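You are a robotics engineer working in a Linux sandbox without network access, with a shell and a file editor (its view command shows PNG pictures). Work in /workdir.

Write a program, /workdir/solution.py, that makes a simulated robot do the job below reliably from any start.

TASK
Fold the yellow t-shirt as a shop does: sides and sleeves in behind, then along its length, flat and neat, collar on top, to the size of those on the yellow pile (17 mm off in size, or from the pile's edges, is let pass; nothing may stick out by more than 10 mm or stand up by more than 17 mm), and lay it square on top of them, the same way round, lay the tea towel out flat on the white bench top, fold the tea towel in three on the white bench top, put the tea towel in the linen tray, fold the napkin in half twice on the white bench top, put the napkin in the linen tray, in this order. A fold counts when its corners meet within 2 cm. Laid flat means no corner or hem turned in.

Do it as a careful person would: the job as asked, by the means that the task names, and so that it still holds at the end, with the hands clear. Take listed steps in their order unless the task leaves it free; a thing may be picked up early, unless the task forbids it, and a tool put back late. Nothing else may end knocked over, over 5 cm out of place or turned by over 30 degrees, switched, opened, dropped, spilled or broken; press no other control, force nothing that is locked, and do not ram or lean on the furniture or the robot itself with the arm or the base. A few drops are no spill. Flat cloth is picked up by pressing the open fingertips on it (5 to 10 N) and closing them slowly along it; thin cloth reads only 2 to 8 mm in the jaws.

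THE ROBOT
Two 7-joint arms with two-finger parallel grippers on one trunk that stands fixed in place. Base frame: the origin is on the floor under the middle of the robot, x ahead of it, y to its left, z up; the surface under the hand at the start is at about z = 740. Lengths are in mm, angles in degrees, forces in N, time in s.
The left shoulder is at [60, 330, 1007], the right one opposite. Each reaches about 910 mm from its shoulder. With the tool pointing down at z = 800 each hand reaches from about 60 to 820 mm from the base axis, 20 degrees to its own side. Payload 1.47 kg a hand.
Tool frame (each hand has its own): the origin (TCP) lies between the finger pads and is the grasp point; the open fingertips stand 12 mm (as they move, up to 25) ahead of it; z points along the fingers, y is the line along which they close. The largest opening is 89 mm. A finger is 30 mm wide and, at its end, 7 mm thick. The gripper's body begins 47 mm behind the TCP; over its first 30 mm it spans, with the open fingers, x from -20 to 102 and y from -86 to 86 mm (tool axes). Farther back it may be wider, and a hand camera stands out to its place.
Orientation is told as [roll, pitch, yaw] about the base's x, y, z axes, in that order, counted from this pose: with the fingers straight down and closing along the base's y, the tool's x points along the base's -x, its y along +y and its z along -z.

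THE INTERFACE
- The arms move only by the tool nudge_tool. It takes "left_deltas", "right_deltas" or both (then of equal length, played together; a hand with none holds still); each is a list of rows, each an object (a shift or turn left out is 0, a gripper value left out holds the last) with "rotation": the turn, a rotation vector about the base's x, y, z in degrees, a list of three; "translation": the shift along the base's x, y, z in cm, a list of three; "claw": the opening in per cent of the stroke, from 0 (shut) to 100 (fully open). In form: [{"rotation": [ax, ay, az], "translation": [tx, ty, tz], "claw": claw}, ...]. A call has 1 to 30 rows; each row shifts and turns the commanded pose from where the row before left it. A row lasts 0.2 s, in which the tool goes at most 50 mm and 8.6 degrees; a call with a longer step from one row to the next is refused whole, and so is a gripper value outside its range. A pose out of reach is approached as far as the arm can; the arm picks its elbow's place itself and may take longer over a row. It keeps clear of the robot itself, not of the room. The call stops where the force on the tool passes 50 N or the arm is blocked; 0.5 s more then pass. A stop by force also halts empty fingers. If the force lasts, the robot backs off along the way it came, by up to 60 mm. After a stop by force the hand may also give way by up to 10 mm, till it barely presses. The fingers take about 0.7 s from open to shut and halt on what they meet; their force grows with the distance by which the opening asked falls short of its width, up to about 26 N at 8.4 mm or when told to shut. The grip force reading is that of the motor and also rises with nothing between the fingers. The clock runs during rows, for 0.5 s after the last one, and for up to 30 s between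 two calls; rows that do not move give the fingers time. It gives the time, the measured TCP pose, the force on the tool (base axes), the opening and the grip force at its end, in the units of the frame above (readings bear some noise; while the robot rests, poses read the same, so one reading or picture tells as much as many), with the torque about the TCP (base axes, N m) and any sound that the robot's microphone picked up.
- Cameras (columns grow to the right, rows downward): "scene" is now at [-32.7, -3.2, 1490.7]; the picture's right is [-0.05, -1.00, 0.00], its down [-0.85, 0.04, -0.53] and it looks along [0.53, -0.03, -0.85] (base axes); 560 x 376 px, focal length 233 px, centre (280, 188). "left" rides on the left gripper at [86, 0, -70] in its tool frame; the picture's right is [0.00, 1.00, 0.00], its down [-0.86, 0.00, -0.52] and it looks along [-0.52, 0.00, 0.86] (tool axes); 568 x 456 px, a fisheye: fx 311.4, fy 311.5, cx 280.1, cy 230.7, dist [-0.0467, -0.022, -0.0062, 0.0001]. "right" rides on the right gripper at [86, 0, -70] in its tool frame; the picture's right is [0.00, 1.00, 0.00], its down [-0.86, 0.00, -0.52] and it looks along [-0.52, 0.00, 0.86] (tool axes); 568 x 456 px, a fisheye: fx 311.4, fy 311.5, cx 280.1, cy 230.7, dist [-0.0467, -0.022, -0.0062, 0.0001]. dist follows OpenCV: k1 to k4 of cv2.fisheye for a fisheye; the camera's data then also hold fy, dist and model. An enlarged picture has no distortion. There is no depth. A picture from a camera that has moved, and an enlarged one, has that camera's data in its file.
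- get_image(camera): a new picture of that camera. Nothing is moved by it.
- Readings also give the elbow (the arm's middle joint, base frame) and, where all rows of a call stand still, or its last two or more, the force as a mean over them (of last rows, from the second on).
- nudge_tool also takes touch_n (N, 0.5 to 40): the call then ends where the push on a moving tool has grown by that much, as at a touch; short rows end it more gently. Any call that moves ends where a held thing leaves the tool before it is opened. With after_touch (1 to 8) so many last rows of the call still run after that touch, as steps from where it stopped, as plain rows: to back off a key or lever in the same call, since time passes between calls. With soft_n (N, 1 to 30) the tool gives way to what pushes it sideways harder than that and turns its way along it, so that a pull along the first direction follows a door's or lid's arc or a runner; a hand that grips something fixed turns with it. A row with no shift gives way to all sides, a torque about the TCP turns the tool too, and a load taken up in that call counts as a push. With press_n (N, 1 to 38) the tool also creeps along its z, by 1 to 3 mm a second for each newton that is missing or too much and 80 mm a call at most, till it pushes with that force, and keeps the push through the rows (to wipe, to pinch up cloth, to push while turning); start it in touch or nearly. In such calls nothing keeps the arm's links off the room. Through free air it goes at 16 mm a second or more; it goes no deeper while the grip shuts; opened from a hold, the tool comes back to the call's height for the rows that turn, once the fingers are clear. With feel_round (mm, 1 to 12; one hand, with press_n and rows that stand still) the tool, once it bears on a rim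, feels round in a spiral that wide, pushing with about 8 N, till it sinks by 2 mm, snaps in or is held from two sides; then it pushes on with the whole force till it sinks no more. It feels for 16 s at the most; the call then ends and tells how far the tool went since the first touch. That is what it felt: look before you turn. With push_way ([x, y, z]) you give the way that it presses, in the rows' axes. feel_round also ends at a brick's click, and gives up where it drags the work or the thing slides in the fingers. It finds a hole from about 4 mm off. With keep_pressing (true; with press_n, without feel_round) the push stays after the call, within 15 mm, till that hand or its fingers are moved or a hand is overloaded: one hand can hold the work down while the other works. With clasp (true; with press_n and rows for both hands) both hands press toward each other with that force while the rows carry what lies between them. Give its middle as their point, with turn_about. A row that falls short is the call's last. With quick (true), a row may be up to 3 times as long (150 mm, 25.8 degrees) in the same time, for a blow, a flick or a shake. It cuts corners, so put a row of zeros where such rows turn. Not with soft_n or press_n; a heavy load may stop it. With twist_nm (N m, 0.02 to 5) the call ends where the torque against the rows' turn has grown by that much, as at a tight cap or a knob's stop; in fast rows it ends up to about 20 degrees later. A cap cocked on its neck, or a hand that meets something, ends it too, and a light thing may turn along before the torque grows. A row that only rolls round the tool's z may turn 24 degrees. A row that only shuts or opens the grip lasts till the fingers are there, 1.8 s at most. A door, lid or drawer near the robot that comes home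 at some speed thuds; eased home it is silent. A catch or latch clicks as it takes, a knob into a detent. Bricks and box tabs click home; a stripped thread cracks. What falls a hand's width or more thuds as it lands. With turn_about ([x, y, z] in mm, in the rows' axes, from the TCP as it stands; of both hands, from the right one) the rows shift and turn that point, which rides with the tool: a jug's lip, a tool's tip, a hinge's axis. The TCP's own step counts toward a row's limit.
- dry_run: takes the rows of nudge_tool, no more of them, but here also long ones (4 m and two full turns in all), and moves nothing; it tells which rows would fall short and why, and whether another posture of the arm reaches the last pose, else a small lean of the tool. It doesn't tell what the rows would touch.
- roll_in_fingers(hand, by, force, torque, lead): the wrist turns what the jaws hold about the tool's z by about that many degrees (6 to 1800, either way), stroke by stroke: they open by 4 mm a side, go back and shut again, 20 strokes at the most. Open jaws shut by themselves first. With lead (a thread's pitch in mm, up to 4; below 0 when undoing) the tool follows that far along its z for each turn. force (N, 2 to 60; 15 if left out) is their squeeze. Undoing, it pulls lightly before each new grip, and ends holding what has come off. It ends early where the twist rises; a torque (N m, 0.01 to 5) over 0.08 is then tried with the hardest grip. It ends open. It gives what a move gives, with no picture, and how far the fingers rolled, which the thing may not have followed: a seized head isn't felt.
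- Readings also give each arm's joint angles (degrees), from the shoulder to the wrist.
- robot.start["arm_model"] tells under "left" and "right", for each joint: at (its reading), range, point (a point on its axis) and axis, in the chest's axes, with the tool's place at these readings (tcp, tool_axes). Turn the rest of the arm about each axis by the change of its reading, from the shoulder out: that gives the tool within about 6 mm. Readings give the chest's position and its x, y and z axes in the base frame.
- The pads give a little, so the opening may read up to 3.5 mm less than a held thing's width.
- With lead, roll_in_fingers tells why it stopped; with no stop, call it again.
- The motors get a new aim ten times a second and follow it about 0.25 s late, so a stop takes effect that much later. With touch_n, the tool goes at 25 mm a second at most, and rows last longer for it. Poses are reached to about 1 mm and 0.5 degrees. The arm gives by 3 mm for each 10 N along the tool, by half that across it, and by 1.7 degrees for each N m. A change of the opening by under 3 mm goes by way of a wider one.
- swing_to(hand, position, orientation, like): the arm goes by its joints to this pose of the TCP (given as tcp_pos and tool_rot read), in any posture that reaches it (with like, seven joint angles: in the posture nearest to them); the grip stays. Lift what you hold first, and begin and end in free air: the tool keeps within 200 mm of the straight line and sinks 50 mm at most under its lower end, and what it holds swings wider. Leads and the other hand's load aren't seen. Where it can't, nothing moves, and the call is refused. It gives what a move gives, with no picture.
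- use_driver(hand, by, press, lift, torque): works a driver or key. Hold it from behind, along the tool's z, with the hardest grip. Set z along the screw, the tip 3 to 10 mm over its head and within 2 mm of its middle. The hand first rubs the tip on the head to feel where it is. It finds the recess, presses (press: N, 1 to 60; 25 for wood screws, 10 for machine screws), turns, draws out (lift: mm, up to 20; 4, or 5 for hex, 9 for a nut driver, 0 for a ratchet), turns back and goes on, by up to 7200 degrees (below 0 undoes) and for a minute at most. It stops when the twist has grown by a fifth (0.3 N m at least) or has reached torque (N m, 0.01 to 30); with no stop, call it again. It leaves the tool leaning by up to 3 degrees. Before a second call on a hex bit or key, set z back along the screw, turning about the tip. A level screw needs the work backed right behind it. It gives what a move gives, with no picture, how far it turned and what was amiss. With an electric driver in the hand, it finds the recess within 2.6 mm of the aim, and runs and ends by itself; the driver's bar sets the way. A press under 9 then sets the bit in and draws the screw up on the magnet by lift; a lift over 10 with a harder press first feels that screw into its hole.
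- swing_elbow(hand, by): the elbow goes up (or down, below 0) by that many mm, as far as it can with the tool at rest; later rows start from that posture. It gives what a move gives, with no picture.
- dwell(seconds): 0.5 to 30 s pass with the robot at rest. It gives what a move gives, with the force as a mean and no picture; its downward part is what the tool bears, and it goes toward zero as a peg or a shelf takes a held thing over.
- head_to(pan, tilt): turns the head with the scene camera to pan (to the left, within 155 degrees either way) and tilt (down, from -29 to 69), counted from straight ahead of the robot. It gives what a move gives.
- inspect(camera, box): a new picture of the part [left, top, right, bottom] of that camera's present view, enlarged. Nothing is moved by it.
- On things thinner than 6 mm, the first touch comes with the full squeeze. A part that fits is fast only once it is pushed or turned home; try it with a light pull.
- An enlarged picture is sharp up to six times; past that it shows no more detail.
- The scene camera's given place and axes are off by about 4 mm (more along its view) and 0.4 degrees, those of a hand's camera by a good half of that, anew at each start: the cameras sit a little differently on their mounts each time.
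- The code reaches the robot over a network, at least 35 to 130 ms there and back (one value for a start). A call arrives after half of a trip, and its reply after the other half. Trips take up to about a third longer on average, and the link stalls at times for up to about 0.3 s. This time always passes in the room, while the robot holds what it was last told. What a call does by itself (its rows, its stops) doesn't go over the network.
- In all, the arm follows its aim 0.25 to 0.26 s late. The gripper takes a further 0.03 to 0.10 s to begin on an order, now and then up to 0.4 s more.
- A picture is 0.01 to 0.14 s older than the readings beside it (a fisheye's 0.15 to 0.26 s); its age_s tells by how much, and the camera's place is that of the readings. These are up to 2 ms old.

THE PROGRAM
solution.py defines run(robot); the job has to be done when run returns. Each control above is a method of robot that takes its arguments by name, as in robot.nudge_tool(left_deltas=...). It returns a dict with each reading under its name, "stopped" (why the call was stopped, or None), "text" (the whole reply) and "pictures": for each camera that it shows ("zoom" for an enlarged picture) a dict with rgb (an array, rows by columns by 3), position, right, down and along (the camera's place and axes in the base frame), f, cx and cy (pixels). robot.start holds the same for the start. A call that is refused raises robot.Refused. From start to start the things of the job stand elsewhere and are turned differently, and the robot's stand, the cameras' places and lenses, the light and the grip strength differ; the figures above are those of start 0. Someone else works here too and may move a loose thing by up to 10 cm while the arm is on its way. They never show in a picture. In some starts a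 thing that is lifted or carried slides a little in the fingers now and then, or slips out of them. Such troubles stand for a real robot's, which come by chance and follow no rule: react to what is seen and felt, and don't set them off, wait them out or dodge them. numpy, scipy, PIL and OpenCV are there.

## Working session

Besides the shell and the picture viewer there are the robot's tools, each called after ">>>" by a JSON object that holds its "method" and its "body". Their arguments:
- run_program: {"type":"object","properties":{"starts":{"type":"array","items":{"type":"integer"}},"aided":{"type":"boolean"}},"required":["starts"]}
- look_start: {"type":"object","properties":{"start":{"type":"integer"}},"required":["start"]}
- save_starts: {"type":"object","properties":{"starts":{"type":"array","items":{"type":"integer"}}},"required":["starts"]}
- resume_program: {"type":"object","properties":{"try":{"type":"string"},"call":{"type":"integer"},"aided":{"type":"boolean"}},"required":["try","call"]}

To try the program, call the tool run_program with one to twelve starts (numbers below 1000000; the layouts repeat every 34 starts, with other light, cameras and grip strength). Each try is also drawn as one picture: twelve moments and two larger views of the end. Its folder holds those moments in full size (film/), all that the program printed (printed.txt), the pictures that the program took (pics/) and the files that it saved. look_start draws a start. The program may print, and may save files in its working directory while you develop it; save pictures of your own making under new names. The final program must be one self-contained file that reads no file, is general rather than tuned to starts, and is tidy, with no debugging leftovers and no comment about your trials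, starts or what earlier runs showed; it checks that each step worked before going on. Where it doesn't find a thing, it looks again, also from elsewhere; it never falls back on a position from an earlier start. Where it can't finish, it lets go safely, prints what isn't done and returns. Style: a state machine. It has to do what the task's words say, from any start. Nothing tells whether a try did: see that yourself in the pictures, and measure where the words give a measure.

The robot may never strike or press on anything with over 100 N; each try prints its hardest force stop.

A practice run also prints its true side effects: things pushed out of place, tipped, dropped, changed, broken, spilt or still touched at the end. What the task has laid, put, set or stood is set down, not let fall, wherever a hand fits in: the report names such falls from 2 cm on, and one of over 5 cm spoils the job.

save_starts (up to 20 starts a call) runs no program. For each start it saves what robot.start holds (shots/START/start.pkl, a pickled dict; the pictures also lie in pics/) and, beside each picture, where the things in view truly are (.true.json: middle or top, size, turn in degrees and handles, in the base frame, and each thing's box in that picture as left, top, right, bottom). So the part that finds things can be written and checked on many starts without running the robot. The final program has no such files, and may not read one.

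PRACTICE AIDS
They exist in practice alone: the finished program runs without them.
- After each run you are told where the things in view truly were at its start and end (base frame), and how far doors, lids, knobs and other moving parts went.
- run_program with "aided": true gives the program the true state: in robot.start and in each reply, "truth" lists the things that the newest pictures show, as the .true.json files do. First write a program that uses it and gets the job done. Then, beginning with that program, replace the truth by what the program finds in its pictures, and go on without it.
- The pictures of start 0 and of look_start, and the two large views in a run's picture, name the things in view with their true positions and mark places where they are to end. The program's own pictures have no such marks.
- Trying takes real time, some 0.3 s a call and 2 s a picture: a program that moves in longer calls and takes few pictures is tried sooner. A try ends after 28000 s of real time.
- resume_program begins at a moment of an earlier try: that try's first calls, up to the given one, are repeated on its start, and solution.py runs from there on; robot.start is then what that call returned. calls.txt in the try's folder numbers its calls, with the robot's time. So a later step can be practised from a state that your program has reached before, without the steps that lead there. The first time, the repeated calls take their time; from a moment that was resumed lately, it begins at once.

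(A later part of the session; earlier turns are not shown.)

```bash
cd /workdir && cat dev/n1.py && cat dev/var.py && cat dev/b.sh && wc -l src/*.py
```

```text
PILES={0: [632.0, -317.0, -88.0], 2: [754.0, -271.0, -101.0], 3: [645.0, -354.0, -90.0], 4: [828.0, -337.0, -99.0], 5: [794.0, -233.0, -95.0], 8: [650.0, -355.0, -87.0], 12: [730.0, -322.0, -56.0], 19: [711.0, -428.0, -86.0], 29: [653.0, -318.0, -84.0], 1: [771, -314, -68], 6: [810, -400, -81], 7: [639, -357, -81], 9: [766, -290, -113], 11: [692, -431, -92], 31: [881, -225, -85], 10: [709, -313, -80], 26: [696, -411, -75]}
def away(arms):
    c=truth('yellow t-shirt')[0]['centre']
    pinch(arms,{'right':(np.array([c[0]+20,c[1]]),0,0)},40,thickness=3)
    arms.move([{'right':([c[0],c[1],1100],)},{'right':([760,-560,1080],orient(0,40))},{'right':([840,-660,850],)}],speed=240); arms.open(['right'],60)
    arms.move([{'right':([640,-480,1000],orient(0))}],speed=240)
def cor(name):
    t=truth(name)[0]; return np.array(t['own_corners'])[:,:2],int(t['top_z']-740),t.get('lies_open')
def D(c,i,j): return round(length(c[i]-c[j]))
def spread(c): return max(D(c,i,j) for i in range(4) for j in range(4))
def I(x): return np.round(x).astype(int).tolist()
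def towel(arms,eyes,front,lane,home,parked):
    TAG[0]='heap'; o=eyes.find('tea towel','blue',5)
    if not pull_apart(arms,o,lane): return log(' pull failed')
    TAG[0]='tri'; o=eyes.scan('blue',2)
    if not hang_and_lay(arms,o,np.array([max(280,front+10),lane])): return log(' hang failed')
    TAG[0]='flat'; o=eyes.find('tea towel','blue',1); c,top,op=cor('tea towel'); b=o.sides(o.box())
    log(' flat',b,I(o.outside(b.corners())),'sides',[D(c,i,(i+1)%4) for i in range(4)],'top',top,str(op))
    eyes.from_above('left',b.at(130),0,330,0); arms.stow()
    if not fold_in_three(arms,b): return log(' three failed')
    TAG[0]='three'; o=eyes.find('tea towel','blue',5); e=b.at(-b.long/2)[0]; b=o.sides(o.box()); c,top,op=cor('tea towel')
    log(' three',b,'slid',round(e-b.at(-b.long/2)[0]),'DCBA',I(b.local(c)),'top',top)
    TAG[0]='fetch'; parked.middle[0]=max(parked.middle[0],b.corners()[:,0].max()+145); ok=slide_tray(arms,tray_route(home,parked)); tray=find_tray(eyes,parked); log(' parked',ok,tray,'err',I(tray.middle-parked.middle))
    TAG[0]='carry'; ok=carry_towel(arms,b,tray)
    TAG[0]='tray1'; eyes.from_above('left',tray.middle,15,330); c,top,op=cor('tea towel'); log(' tray',ok,'DCBA',I(tray.local(c)),'top',top,str(op))
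    return tray
def napkin(arms,eyes,front,tray,pile):
    TAG[0]='nap'; o=eyes.find('napkin','pink'); x=max(front+160,400); fetch_napkin(arms,o.box(),float(np.clip(pile-155,front+140,x)),np.array([x,-50.]))
    TAG[0]='slid'; o=eyes.find('napkin','pink'); b=o.sides(o.box()); log(' slid',b)
    if not fold_in_half(arms,b): return log(' half failed')
    TAG[0]='half'; o=eyes.find('napkin','pink',2); b=o.sides(o.box()); c,top,op=cor('napkin'); log(' half',b,I(b.local(c)),'top',top)
    if not fold_in_quarters(arms,b): return log(' quarter failed')
    TAG[0]='quart'; o=eyes.find('napkin','pink',4); b=o.sides(o.box()); c,top,op=cor('napkin'); log(' quart',b,'SPREAD',spread(c),I(b.local(c)),'top',top,str(op))
    if tray is None: return
    ok=carry_napkin(arms,b,tray)
    TAG[0]='tray2'; eyes.from_above('left',tray.middle,15,280); c,top,op=cor('napkin'); log(' tray',ok,'SPREAD',spread(c),I(tray.local(c)),'top',top,str(op))
def clear(arms):
    arms.open(HANDS,45)
    for h in HANDS:
        if arms.position(h)[2]<900: arms.shift([h],(0,30,120))
def job(arms):
    eyes=Eyes(arms); arms.stow(); arms.call('head_to',pan=0,tilt=58); TAG[0]='cal'; eyes.calibrate(); front=eyes.front_edge()
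    TAG[0]='nap'; nap=eyes.find('napkin','pink'); lane=max(25,nap.extreme(90)[1]+265,60); eyes.take(); away(arms)
    TAG[0]='tray'; home=find_tray(eyes); lane=min(lane,home.corners()[:,1].min()-215)
    p=PILES[L_[0]]; p=Box(p[:2],p[2]+90,229,189); lane=max(lane,p.corners()[:,1].max()+195); parked=home.moved((max(front+160,400)+270,lane),0); log(' lane',round(lane),'home',home)
    T=[None]; guarded(lambda:T.__setitem__(0,towel(arms,eyes,front,lane,home,parked))); clear(arms); guarded(napkin,arms,eyes,front,T[0],p.corners()[:,0].min())
    if T[0]: clear(arms); arms.stow(); TAG[0]='back'; t=find_tray(eyes,T[0]); ok=slide_tray(arms,[t]+tray_route(home,parked)[-2::-1]); t=find_tray(eyes,home); log(' back',stamp(),ok,I(t.middle-home.middle),round(t.direction-home.direction,1))
L_=[0]
def run(robot):
    L=L_[0]=layout(robot)
    V=VARIANTS[L]; globals().update(V); log('L',L,' '.join(f"{k.lower().replace('opening','op')}={v}" for k,v in V.items()))
    guarded(job,Arms(robot)); dump()
VARIANTS={0:dict(),
 2:dict(SPREAD_IRON=0,THIRD_LATE=60,THIRD_END=-5,EDGE_IN=14,EDGE_OPENING=52,SEED_LIFT=0,QUARTER_AT=0.33,CREASE_TWO=38),
 3:dict(SPREAD_ROLL=0,SPREAD_IRON=0,SPREAD_HEIGHT=25,SPREAD_OPENING=40,THIRD_LATE=95,EDGE_ROLL=20,SEED_LIFT=0,QUARTER_TWO=38,CREASE_TWO=38,CREASE_IN=14,CREASE_OPENING=52),
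 5:dict(SPREAD_ROLL=-50,THIRD_LIFT=75,THIRD_LATE=85,EDGE_IN=26,EDGE_OPENING=76,SEED_AT=22,SEED_LIFT=35,CREASE_IN=4,CREASE_OPENING=34,SLIDE_AHEAD=0),
 8:dict(APEX_IN=10,APEX_OPENING=44,THIRD_END=-8,EDGE_ROLL=-15,QUARTER_TWO=38,CREASE_TWO=38,SLIDE_AHEAD=80),
 10:dict(SPREAD_ROLL=-20,SPREAD_IRON=35,THIRD_LIFT=50,THIRD_LATE=85,THIRD_ROLL=15,SEED_LIFT=0,QUARTER_AT=0.4,CREASE_IN=14,CREASE_OPENING=52,CREASE_ROLL=0),
 11:dict(SPREAD_ROLL=0,SPREAD_IRON=0,SPREAD_HEIGHT=1,SPREAD_OPENING=60,THIRD_LATE=110,EDGE_IN=10,EDGE_OPENING=44,QUARTER_AT=0.5,CREASE_ROLL=45),
 12:dict(SPREAD_ROLL=-50,SPREAD_IRON=0,SPREAD_OPENING=30,THIRD_END=0,THIRD_INSET=18,SEED_AT=22,SEED_LIFT=50,QUARTER_AT=0.65,CREASE_TWO=38,CREASE_ROLL=0,HALF_OPENING=66),
 15:dict(APEX_IN=12,APEX_OPENING=50,SPREAD_IRON=12,THIRD_LATE=60,THIRD_END=-18,EDGE_ROLL=25,SEED_LIFT=0,QUARTER_TWO=42,QUARTER_OPENING=60,CREASE_IN=4,CREASE_OPENING=34,CREASE_TWO=38),
 17:dict(SPREAD_HEIGHT=20,SPREAD_IRON=0,SPREAD_OPENING=36,THIRD_OPENING=50,THIRD_END=-12,EDGE_IN=14,EDGE_OPENING=64,SEED_LIFT=90,SEED_OPENING=48,QUARTER_OPENING=60,HALF_OPENING=78),
 26:dict(SPREAD_ROLL=-25,SPREAD_OPENING=24,THIRD_LIFT=75,THIRD_LATE=75,THIRD_END=-8,SEED_LIFT=0,QUARTER_AT=0.28,QUARTER_OPENING=60,CREASE_IN=10,CREASE_OPENING=36),
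 29:dict(APEX_IN=24,APEX_OPENING=60,THIRD_LATE=90,THIRD_END=-10,THIRD_ROLL=0,SEED_AT=45,SEED_LIFT=45,QUARTER_AT=0.45,CREASE_IN=0,CREASE_OPENING=40,SLIDE_AHEAD=80)}
#!/bin/bash
cd /workdir; dev/mk.sh src/a_core.py src/b_vision.py src/c_cloth.py src/d_shirt.py src/e_linen.py "$@" && python3 dev/names.py; date
  186 src/a_core.py
  276 src/b_vision.py
  108 src/c_cloth.py
  224 src/d_shirt.py
  229 src/e_linen.py
 1023 total
```

```bash
cd /workdir && sed -i 's/^PILES={0:/PILES={15:[772,-306,-62], 17:[755,-325,-59], 0:/' dev/n1.py && dev/b.sh dev/hook.py dev/n1.py dev/var.py && cat src/e_linen.py src/c_cloth.py
```

```text
built
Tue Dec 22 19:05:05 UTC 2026
# ---------------------------------------------------------------- the tea towel

TOWEL_LONG, TOWEL_WIDE = 435.0, 290.0
CORNER_IN = 18.0
APEX_IN, APEX_OPENING = 18.0, 56.0
SPREAD_ROLL, SPREAD_HEIGHT, SPREAD_OPENING, SPREAD_IRON = -35.0, 4.0, 16.0, 22.0
THIRD_AT = 298.0            # from the towel's near end to the ridge that is laid on that end
THIRD_INSET = 22.0
THIRD_OPENING = 60.0
THIRD_LIFT, THIRD_LATE, THIRD_END = 60.0, 75.0, -18.0
THIRD_ROLL = 30.0
EDGE_IN, EDGE_OPENING, EDGE_ROLL = 20.0, 64.0, 0.0
TRAY_RIM = 30.0


def pull_apart(arms, heap, lane):
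    """Stretches the towel between two opposite corners and lays it down as a triangle.

    The right hand keeps its corner.
    """
    near, far = heap.extreme(-135) + unit(42) * CORNER_IN, heap.extreme(60) - unit(45) * 41
    if not (pinch(arms, {"right": (near, -45, 0)}, 56) and pinch(arms, {"left": (far, -45, 0)}, 60, clear=14)):
        return False
    arms.move([{"right": pose("right", near + [17, -62], 135, -45), "left": pose("left", far + [10, -48], 135, -45)}])
    ridge, middle = Ridge(arms, left=(195, 0, 0), right=(-195, 0, 0)), np.array([450.0, lane + 15])
    ridge.carry([(middle, 0, 315)])
    ridge.tauten(middle, 0, 315, 70, 2.0)
    ridge.sweep(middle, 0, [(170, 285), (90, 195), (-60, 45), (-110, 5)], speed=150)
    held = ridge.held()
    arms.open(["left"], 45)
    arms.shift(["left"], (0, 0, 130))
    arms.stow(["left"])
    return held


def hang_and_lay(arms, triangle, start):
    """Takes the corner next to the held one, lets the towel hang from both and lays it out from the start on."""
    held, apex = arms.tip("right")[:2], triangle.extreme(-20)
    direction = bearing(apex - held) - 90
    spot = apex + unit(direction - 135) * APEX_IN
    if not (0.7 < length(spot - held) / TOWEL_WIDE < 1.05 and pinch(arms, {"left": (spot, direction - 45, 0)}, APEX_OPENING)):
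        return False
    half, middle = min(length(spot - held), TOWEL_WIDE - 40) / 2, (spot + held) / 2
    ridge = Ridge(arms, left=(half, -45, 0), right=(-half, 45, 0))
    ridge.carry([(middle, direction, 120), ((middle + start) / 2 + [40, 0], direction / 2, 330), (start, 0, TOWEL_LONG + 50)])
    ridge.tauten(start, 0, TOWEL_LONG + 50, 30, 1.5)
    held, end = ridge.held(), TOWEL_LONG + 45
    ridge.sweep(start, 0, [(70, TOWEL_LONG - 25), (110, TOWEL_LONG - 45), (end - 220, 230), (end - 70, 70, SPREAD_ROLL / 2),
                           (end, SPREAD_HEIGHT, SPREAD_ROLL)], speed=160)
    arms.open(HANDS, SPREAD_OPENING)
    if SPREAD_IRON:
        arms.shift(HANDS, (SPREAD_IRON, SPREAD_IRON, 0), speed=80)
    arms.move([{hand: (arms.position(hand) + [0, 0, 20], None, 36) for hand in HANDS}], rest=1)
    arms.shift(HANDS, (0, 15, 90), speed=150)
    return held


def flat_box(outline, long, wide):
    """The box of a cloth of that size that lies flat, or None."""
    box = outline.sides(outline.box())
    box = box if (box.long > box.wide) == (long > wide) or long == wide else box.turned(1)
    fits = abs(box.long - long) < 20 and abs(box.wide - wide) < 20
    return box if fits and outline.outside(box.corners()).max() < 20 else None


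def fold_in_three(arms, box):
    """Pinches up the line at two thirds and lays it on the near end, so that the thirds lie in a Z."""
    toward, end = box.direction + 180, box.at(-box.long / 2)
    middle, grip = box.at(THIRD_AT - box.long / 2), box.wide / 2 - THIRD_INSET
    ridge = Ridge(arms, left=(-grip, -90, 0), right=(grip, 90, 0))
    held = ridge.pinch(middle, toward, THIRD_OPENING, help_up=25)
    if held:
        ridge.sweep(end, toward, [(20 - THIRD_AT, 50), (-170, THIRD_LIFT), (-70, THIRD_LATE, THIRD_ROLL / 2),
                                  (THIRD_END - 12, THIRD_LATE / 2, THIRD_ROLL), (THIRD_END, 6, THIRD_ROLL)], speed=130)
        ridge.release(end + unit(toward) * THIRD_END, toward, 5, THIRD_ROLL)
    else:
        ridge.sweep(middle, toward, [(0, 4)])
        ridge.release(middle, toward, 4, 0, ahead=0)
    withdraw(arms)
    return held


def find_tray(eyes, guess=None):
    """The box of the tray's rim, directed across it and away from the left shoulder, or as the guess is."""
    if guess is None:
        eyes.arms.stow()
        places = [outline.middle for outline in eyes.take().outlines("wood", TRAY_RIM) if outline.middle[1] > 200]
    else:
        places = [guess.middle]
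    for xy in places[:2] + [np.array([700.0, 540.0])]:
        for _ in range(3):
            outline = choose(eyes.from_above("left", xy, TRAY_RIM, 400).outlines("wood", TRAY_RIM - 1), xy)
            if outline is None:
                break
            box = outline.box()
            box = box if box.long < box.wide else box.turned(1)
            if length(box.middle - xy) < 40 and 170 < box.long < 250 and 300 < box.wide < 400:
                near = bearing(box.middle - SHOULDER["left"][:2]) if guess is None else guess.direction
                return box.moved(box.middle, nearest(box.direction, near, 180))
            xy = box.middle
    raise Failed("the linen tray is not in sight")


def tray_route(home, parked):
    """Boxes that lead the tray away from the walls, turn it and bring it across the bench."""
    pivot = np.array([parked.middle[0], np.clip(home.middle[1] - 60, parked.middle[1] + 330, parked.middle[1] + 420)])
    turns = np.linspace(home.direction, parked.direction, math.ceil(abs(home.direction - parked.direction) / 12) + 1)
    return [home] + [home.moved(pivot, direction) for direction in turns] + [parked]


def slide_tray(arms, route):
    """Takes the tray by its near side and slides it along a route; tells whether it was held all the way."""
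    home = max(route, key=lambda box: box.middle[1])
    aside = np.clip(home.local(SHOULDER["left"][:2])[1] / 4, -110, 110) * (length(home.at(-home.long / 2) - SHOULDER["left"][:2]) > 660)
    turn = 90 if home.direction < 15 else -90

    def at(box, height):
        return {"left": pose("left", box.at(3 - box.long / 2, aside), height, box.direction + turn)}

    arms.swing("left", at(route[0], 110)["left"])
    arms.move([{"left": (*at(route[0], TRAY_RIM + 14)["left"], 26)}], rest=3)
    held = arms.move([at(route[0], 13)], touch_n=5) is None
    if held:
        arms.play({"left": [{"claw": 0}]})
        held = arms.opening("left") > 2 and arms.move([at(box, 13) for box in route[1:]], speed=110, turn=25, rest=1) is None
        arms.open(["left"], 22)
    arms.shift(["left"], (0, 0, 100))
    return held


def carry_towel(arms, box, tray):
    """Takes the folded towel by its far fold, which holds all layers, and lays it in the tray."""
    spot, hang = box.at(box.long / 2 - EDGE_IN), box.long - EDGE_IN - EDGE_OPENING / 2
    grip = box.wide / 2 - THIRD_INSET - 3
    ridge = Ridge(arms, left=(grip, 90, 0), right=(-grip, -90, 0))
    held = ridge.pinch(spot, box.direction, EDGE_OPENING, thickness=3, clear=14)
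    if held:
        end = tray.at(hang - box.long / 2)
        ridge.sweep(spot, box.direction, [(-10, 50), (-40, hang + 45)], speed=130)
        ridge.lay(end, tray.direction, hang, 11, EDGE_ROLL, floor=10, drag=20, speed=100)
        held = ridge.held()
        ridge.release(end, tray.direction, 10, EDGE_ROLL, ahead=25)
    else:
        ridge.release(spot, box.direction, 5, 0, ahead=0)
    withdraw(arms)
    return held


# ---------------------------------------------------------------- the napkin

NAPKIN_SIZE = 270.0
SLIDE_AHEAD = 45.0
HALF_INSET = 22.0
HALF_OPENING = 72.0
NAPKIN_ROLL = 48.0
SEED_AT, SEED_OPENING, SEED_LIFT = 67.0, 60.0, 55.0
QUARTER_AT = 0.55           # the share of the width from the first crease to the hand on the second
QUARTER_OPENING = 72.0
QUARTER_TWO, CREASE_TWO = 0, 0
CREASE_IN, CREASE_OPENING, CREASE_ROLL = 8.0, 42.0, 25.0


def fetch_napkin(arms, box, lane, place):
    """Slides the napkin along a lane in front of the pile to where both hands reach it."""
    route = [box, box.moved((lane, box.middle[1]), 0), box.moved((lane, max(box.middle[1], place[1] - 90)), 0), box.moved(place, 0)]
    rub(arms, "right", [(step.at(0, SLIDE_AHEAD), step.direction) for step in route], 0, 2.0, heading=-90)


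def lay_double(ridge, middle, direction, hang, travel, roll):
    """Lifts a ridge till both halves hang, and lays them out on each other."""
    ridge.sweep(middle, direction, [(0, 50), (-40, hang + 25)], speed=130)
    end = middle + unit(direction) * travel
    ridge.lay(end, direction, hang, 4, roll, drag=25)
    held = ridge.held()
    ridge.release(end, direction, 3, roll)
    return held


def fold_in_half(arms, box):
    """Folds the napkin so that the crease lies on the left."""
    grip, direction = box.long / 2 - HALF_INSET, box.direction + 90
    ridge = Ridge(arms, left=(grip, -90, 0), right=(-grip, -90, 0))
    held = ridge.pinch(box.middle, direction, HALF_OPENING, help_up=35)
    if held:
        held = lay_double(ridge, box.middle, direction, (box.wide - HALF_OPENING) / 2 + 3, 95, NAPKIN_ROLL)
    else:
        ridge.sweep(box.middle, direction, [(0, 4)])
        ridge.release(box.middle, direction, 4, 0, ahead=0)
    withdraw(arms)
    return held


def fold_in_quarters(arms, box):
    """Folds the halved napkin across, so that the second crease lies toward the robot."""
    direction = box.direction + 180
    ridge = Ridge(arms, left=(0, -90, 0))
    hang = (box.long - QUARTER_OPENING) / 2 + 3
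    if SEED_LIFT:
        seed = box.at(0, box.wide / 2 - SEED_AT)
        if ridge.pinch(seed, direction, SEED_OPENING, thickness=2, clear=8):
            ridge.sweep(seed, direction, [(0, SEED_LIFT), (0, 3)], speed=90)
            hang -= 10
        ridge.release(seed, direction, 3, 0, opening=30, ahead=0)
    spot = box.at(0, box.wide * (0.5 - QUARTER_AT))
    if QUARTER_TWO:
        arms.stow()
        ridge, spot = Ridge(arms, left=(-QUARTER_TWO, -90, -16), right=(QUARTER_TWO, 90, -16)), box.middle
    held = ridge.pinch(spot, direction, QUARTER_OPENING, thickness=2, clear=8, help_up=25) and lay_double(
        ridge, spot, direction, hang, 50 if QUARTER_TWO else 65, 22 if QUARTER_TWO else 45)
    withdraw(arms, list(ridge.hands))
    return held


def carry_napkin(arms, box, tray):
    """Takes the folded napkin by its second crease, which holds all layers, and lays it on the towel."""
    direction, hang = box.direction + 180, box.long - CREASE_IN - CREASE_OPENING / 2 + 5
    spot = box.at(CREASE_IN - box.long / 2)
    ridge = Ridge(arms, left=(-CREASE_TWO, -90, -16), right=(CREASE_TWO, 90, -16)) if CREASE_TWO else Ridge(arms, left=(0, -90, 0))
    held = ridge.pinch(spot, direction, CREASE_OPENING, thickness=3, clear=14)
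    if held:
        toward, end = tray.direction + 180, tray.at(box.long / 2 - hang)
        ridge.sweep(spot, direction, [(-15, 50), (-55, hang + 50)], speed=130)
        ridge.lay(end, toward, hang, 19, CREASE_ROLL, floor=15, drag=20, speed=100)
        held = ridge.held()
        ridge.release(end, toward, 18, CREASE_ROLL, ahead=15)
    else:
        ridge.release(spot, direction, 5, 0, ahead=0)
    withdraw(arms, list(ridge.hands))
    return held
# ---------------------------------------------------------------- handling cloth

PINCH_FORCE = 6.5


def pinch(arms, grips, opening, thickness=1.0, clear=3.0, tries=3, least=HELD, help_up=0.0):
    """Pinches up cloth with each hand of grips = {hand: (xy, heading, tilt)}; tells whether all hold enough.

    Where only one hand holds, it rises by help_up, so that the other finds a wrinkle to take.
    """
    def above(height):
        return {hand: (*pose(hand, xy, height, heading, tilt, 0, opening), opening) for hand, (xy, heading, tilt) in grips.items()}

    for hand, goal in above(70).items():
        arms.swing(hand, goal)
    for attempt in range(tries):
        arms.move([above(35 if attempt else 70)], rest=2)
        arms.move([above(thickness + clear)], speed=130, rest=2)
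        widths = np.linspace(opening, 5 + 0.6 * thickness, max(1, round((opening - 4) / 9)) + 1)[1:]
        creep = {"translation": [0, 0, -0.01]}
        rows = [STILL] * (6 + int(clear // 3)) + [dict(creep, claw=claw(width)) for width in widths] + [creep]
        arms.play({hand: rows for hand in grips}, press_n=PINCH_FORCE)
        arms.play({hand: [STILL, {"claw": 0}, STILL] for hand in grips}, press_n=2.5)
        holding = [hand for hand in grips if arms.opening(hand) >= least]
        grips = {hand: grip for hand, grip in grips.items() if hand not in holding}
        if not grips:
            return True
        arms.move([{hand: (arms.position(hand) + [0, 0, 6], None, 22) for hand in grips}], rest=1)
        if holding and help_up and attempt < tries - 1:
            arms.shift(holding, (0, 0, help_up), speed=100)
            help_up = 0
    return False


def rub(arms, hand, route, height, force, heading=None, speed=60):
    """Slides a thing through a route of (place, direction), with the open fingertips pressed on it."""
    far, facing = max(route, key=lambda step: length(step[0] - SHOULDER[hand][:2]))
    heading = bearing(far - SHOULDER[hand][:2]) if heading is None else facing + heading
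    axes = pose(hand, far, height + 30, heading, opening=STROKE)[1]

    def at(xy, direction, z):
        turned = Rotation.from_euler("z", direction - facing, degrees=True).as_matrix() @ axes
        return np.array([xy[0], xy[1], z]) - turned[:, 2] * tip_ahead(STROKE), turned, STROKE

    arms.swing(hand, at(*route[0], BENCH_Z + height + 70))
    arms.move([{hand: at(*route[0], BENCH_Z + height + 8 + 15 * abs(axes[2, 0]))}], rest=2)
    arms.shift([hand], (0, 0, -height - 20), touch_n=min(force, 3.0))
    if force > 3:
        arms.play({hand: [STILL] * 5}, press_n=force, push_way=[0, 0, -1])
    z = arms.tip(hand)[2]
    arms.move([{hand: at(*step, z)[:2]} for step in route[1:]], speed=speed, turn=15, press_n=force, push_way=[0, 0, -1])
    arms.shift([hand], (0, 0, 70), speed=150)


def withdraw(arms, hands=HANDS):
    arms.shift(hands, (0, 70, 60), speed=240)
    arms.stow(hands)


class Ridge:
    """A line of cloth, pinched up by one hand or two, that is to be laid over in some direction.

    Each hand has (its place to the left of the ridge's middle, its heading from that direction, its tilt).
    """

    def __init__(self, arms, **hands):
        self.arms, self.hands = arms, hands

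    def poses(self, middle, direction, height, roll=0.0, opening=3.0):
        """A roll leans the hands forward, so that the fingers trail."""
        return {hand: pose(hand, middle + unit(direction + 90) * left, height, direction + heading, tilt,
                           roll * np.sign(heading), opening) for hand, (left, heading, tilt) in self.hands.items()}

    def pinch(self, middle, direction, opening, **options):
        return pinch(self.arms, {hand: (middle + unit(direction + 90) * left, direction + heading, tilt)
                                 for hand, (left, heading, tilt) in self.hands.items()}, opening, **options)

    def held(self):
        return all(self.arms.opening(hand) >= HELD for hand in self.hands)

    def tauten(self, middle, direction, height, most, force):
        """Draws the hands apart, each by that much at most, till the cloth pulls with that force."""
        self.hands = {hand: (left + np.sign(left) * most, *rest) for hand, (left, *rest) in self.hands.items()}
        self.carry([(middle, direction, height)], touch_n=force)
        self.hands = {hand: ((self.arms.tip(hand)[:2] - middle) @ unit(direction + 90) - np.sign(left) * 4, *rest)
                      for hand, (left, *rest) in self.hands.items()}

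    def carry(self, steps, **options):
        """Goes through steps of (middle, direction, height[, roll])."""
        return self.arms.move([self.poses(*step) for step in steps], **options)

    def sweep(self, origin, direction, steps, **options):
        """Goes through steps of (distance from the origin, height[, roll])."""
        return self.carry([(origin + unit(direction) * ahead, direction, *rest) for ahead, *rest in steps], **options)

    def lay(self, end, direction, hang, height, roll, floor=0.0, drag=30.0, speed=130):
        """Lays the hanging cloth out so that it trails behind the ridge, which comes to rest at the end."""
        start = -hang - drag
        self.sweep(end, direction, [(start - 10, floor + hang + 30, roll)], speed=150)
        self.sweep(end, direction, [(start + 15, floor + hang - 15, roll), (22 - hang, floor + hang - 22, roll),
                                    (-45, max(height, floor + 45), roll), (0, height, roll)], speed=speed)

    def release(self, end, direction, height, roll, opening=24.0, ahead=25.0):
        poses = self.poses(end, direction, height, roll, opening)
        self.arms.move([{hand: (*goal, opening) for hand, goal in poses.items()}], rest=2)
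        self.sweep(end, direction, [(ahead, height + 20, roll, opening), (1.3 * ahead, height + 90, roll / 2, opening)], speed=180)
```

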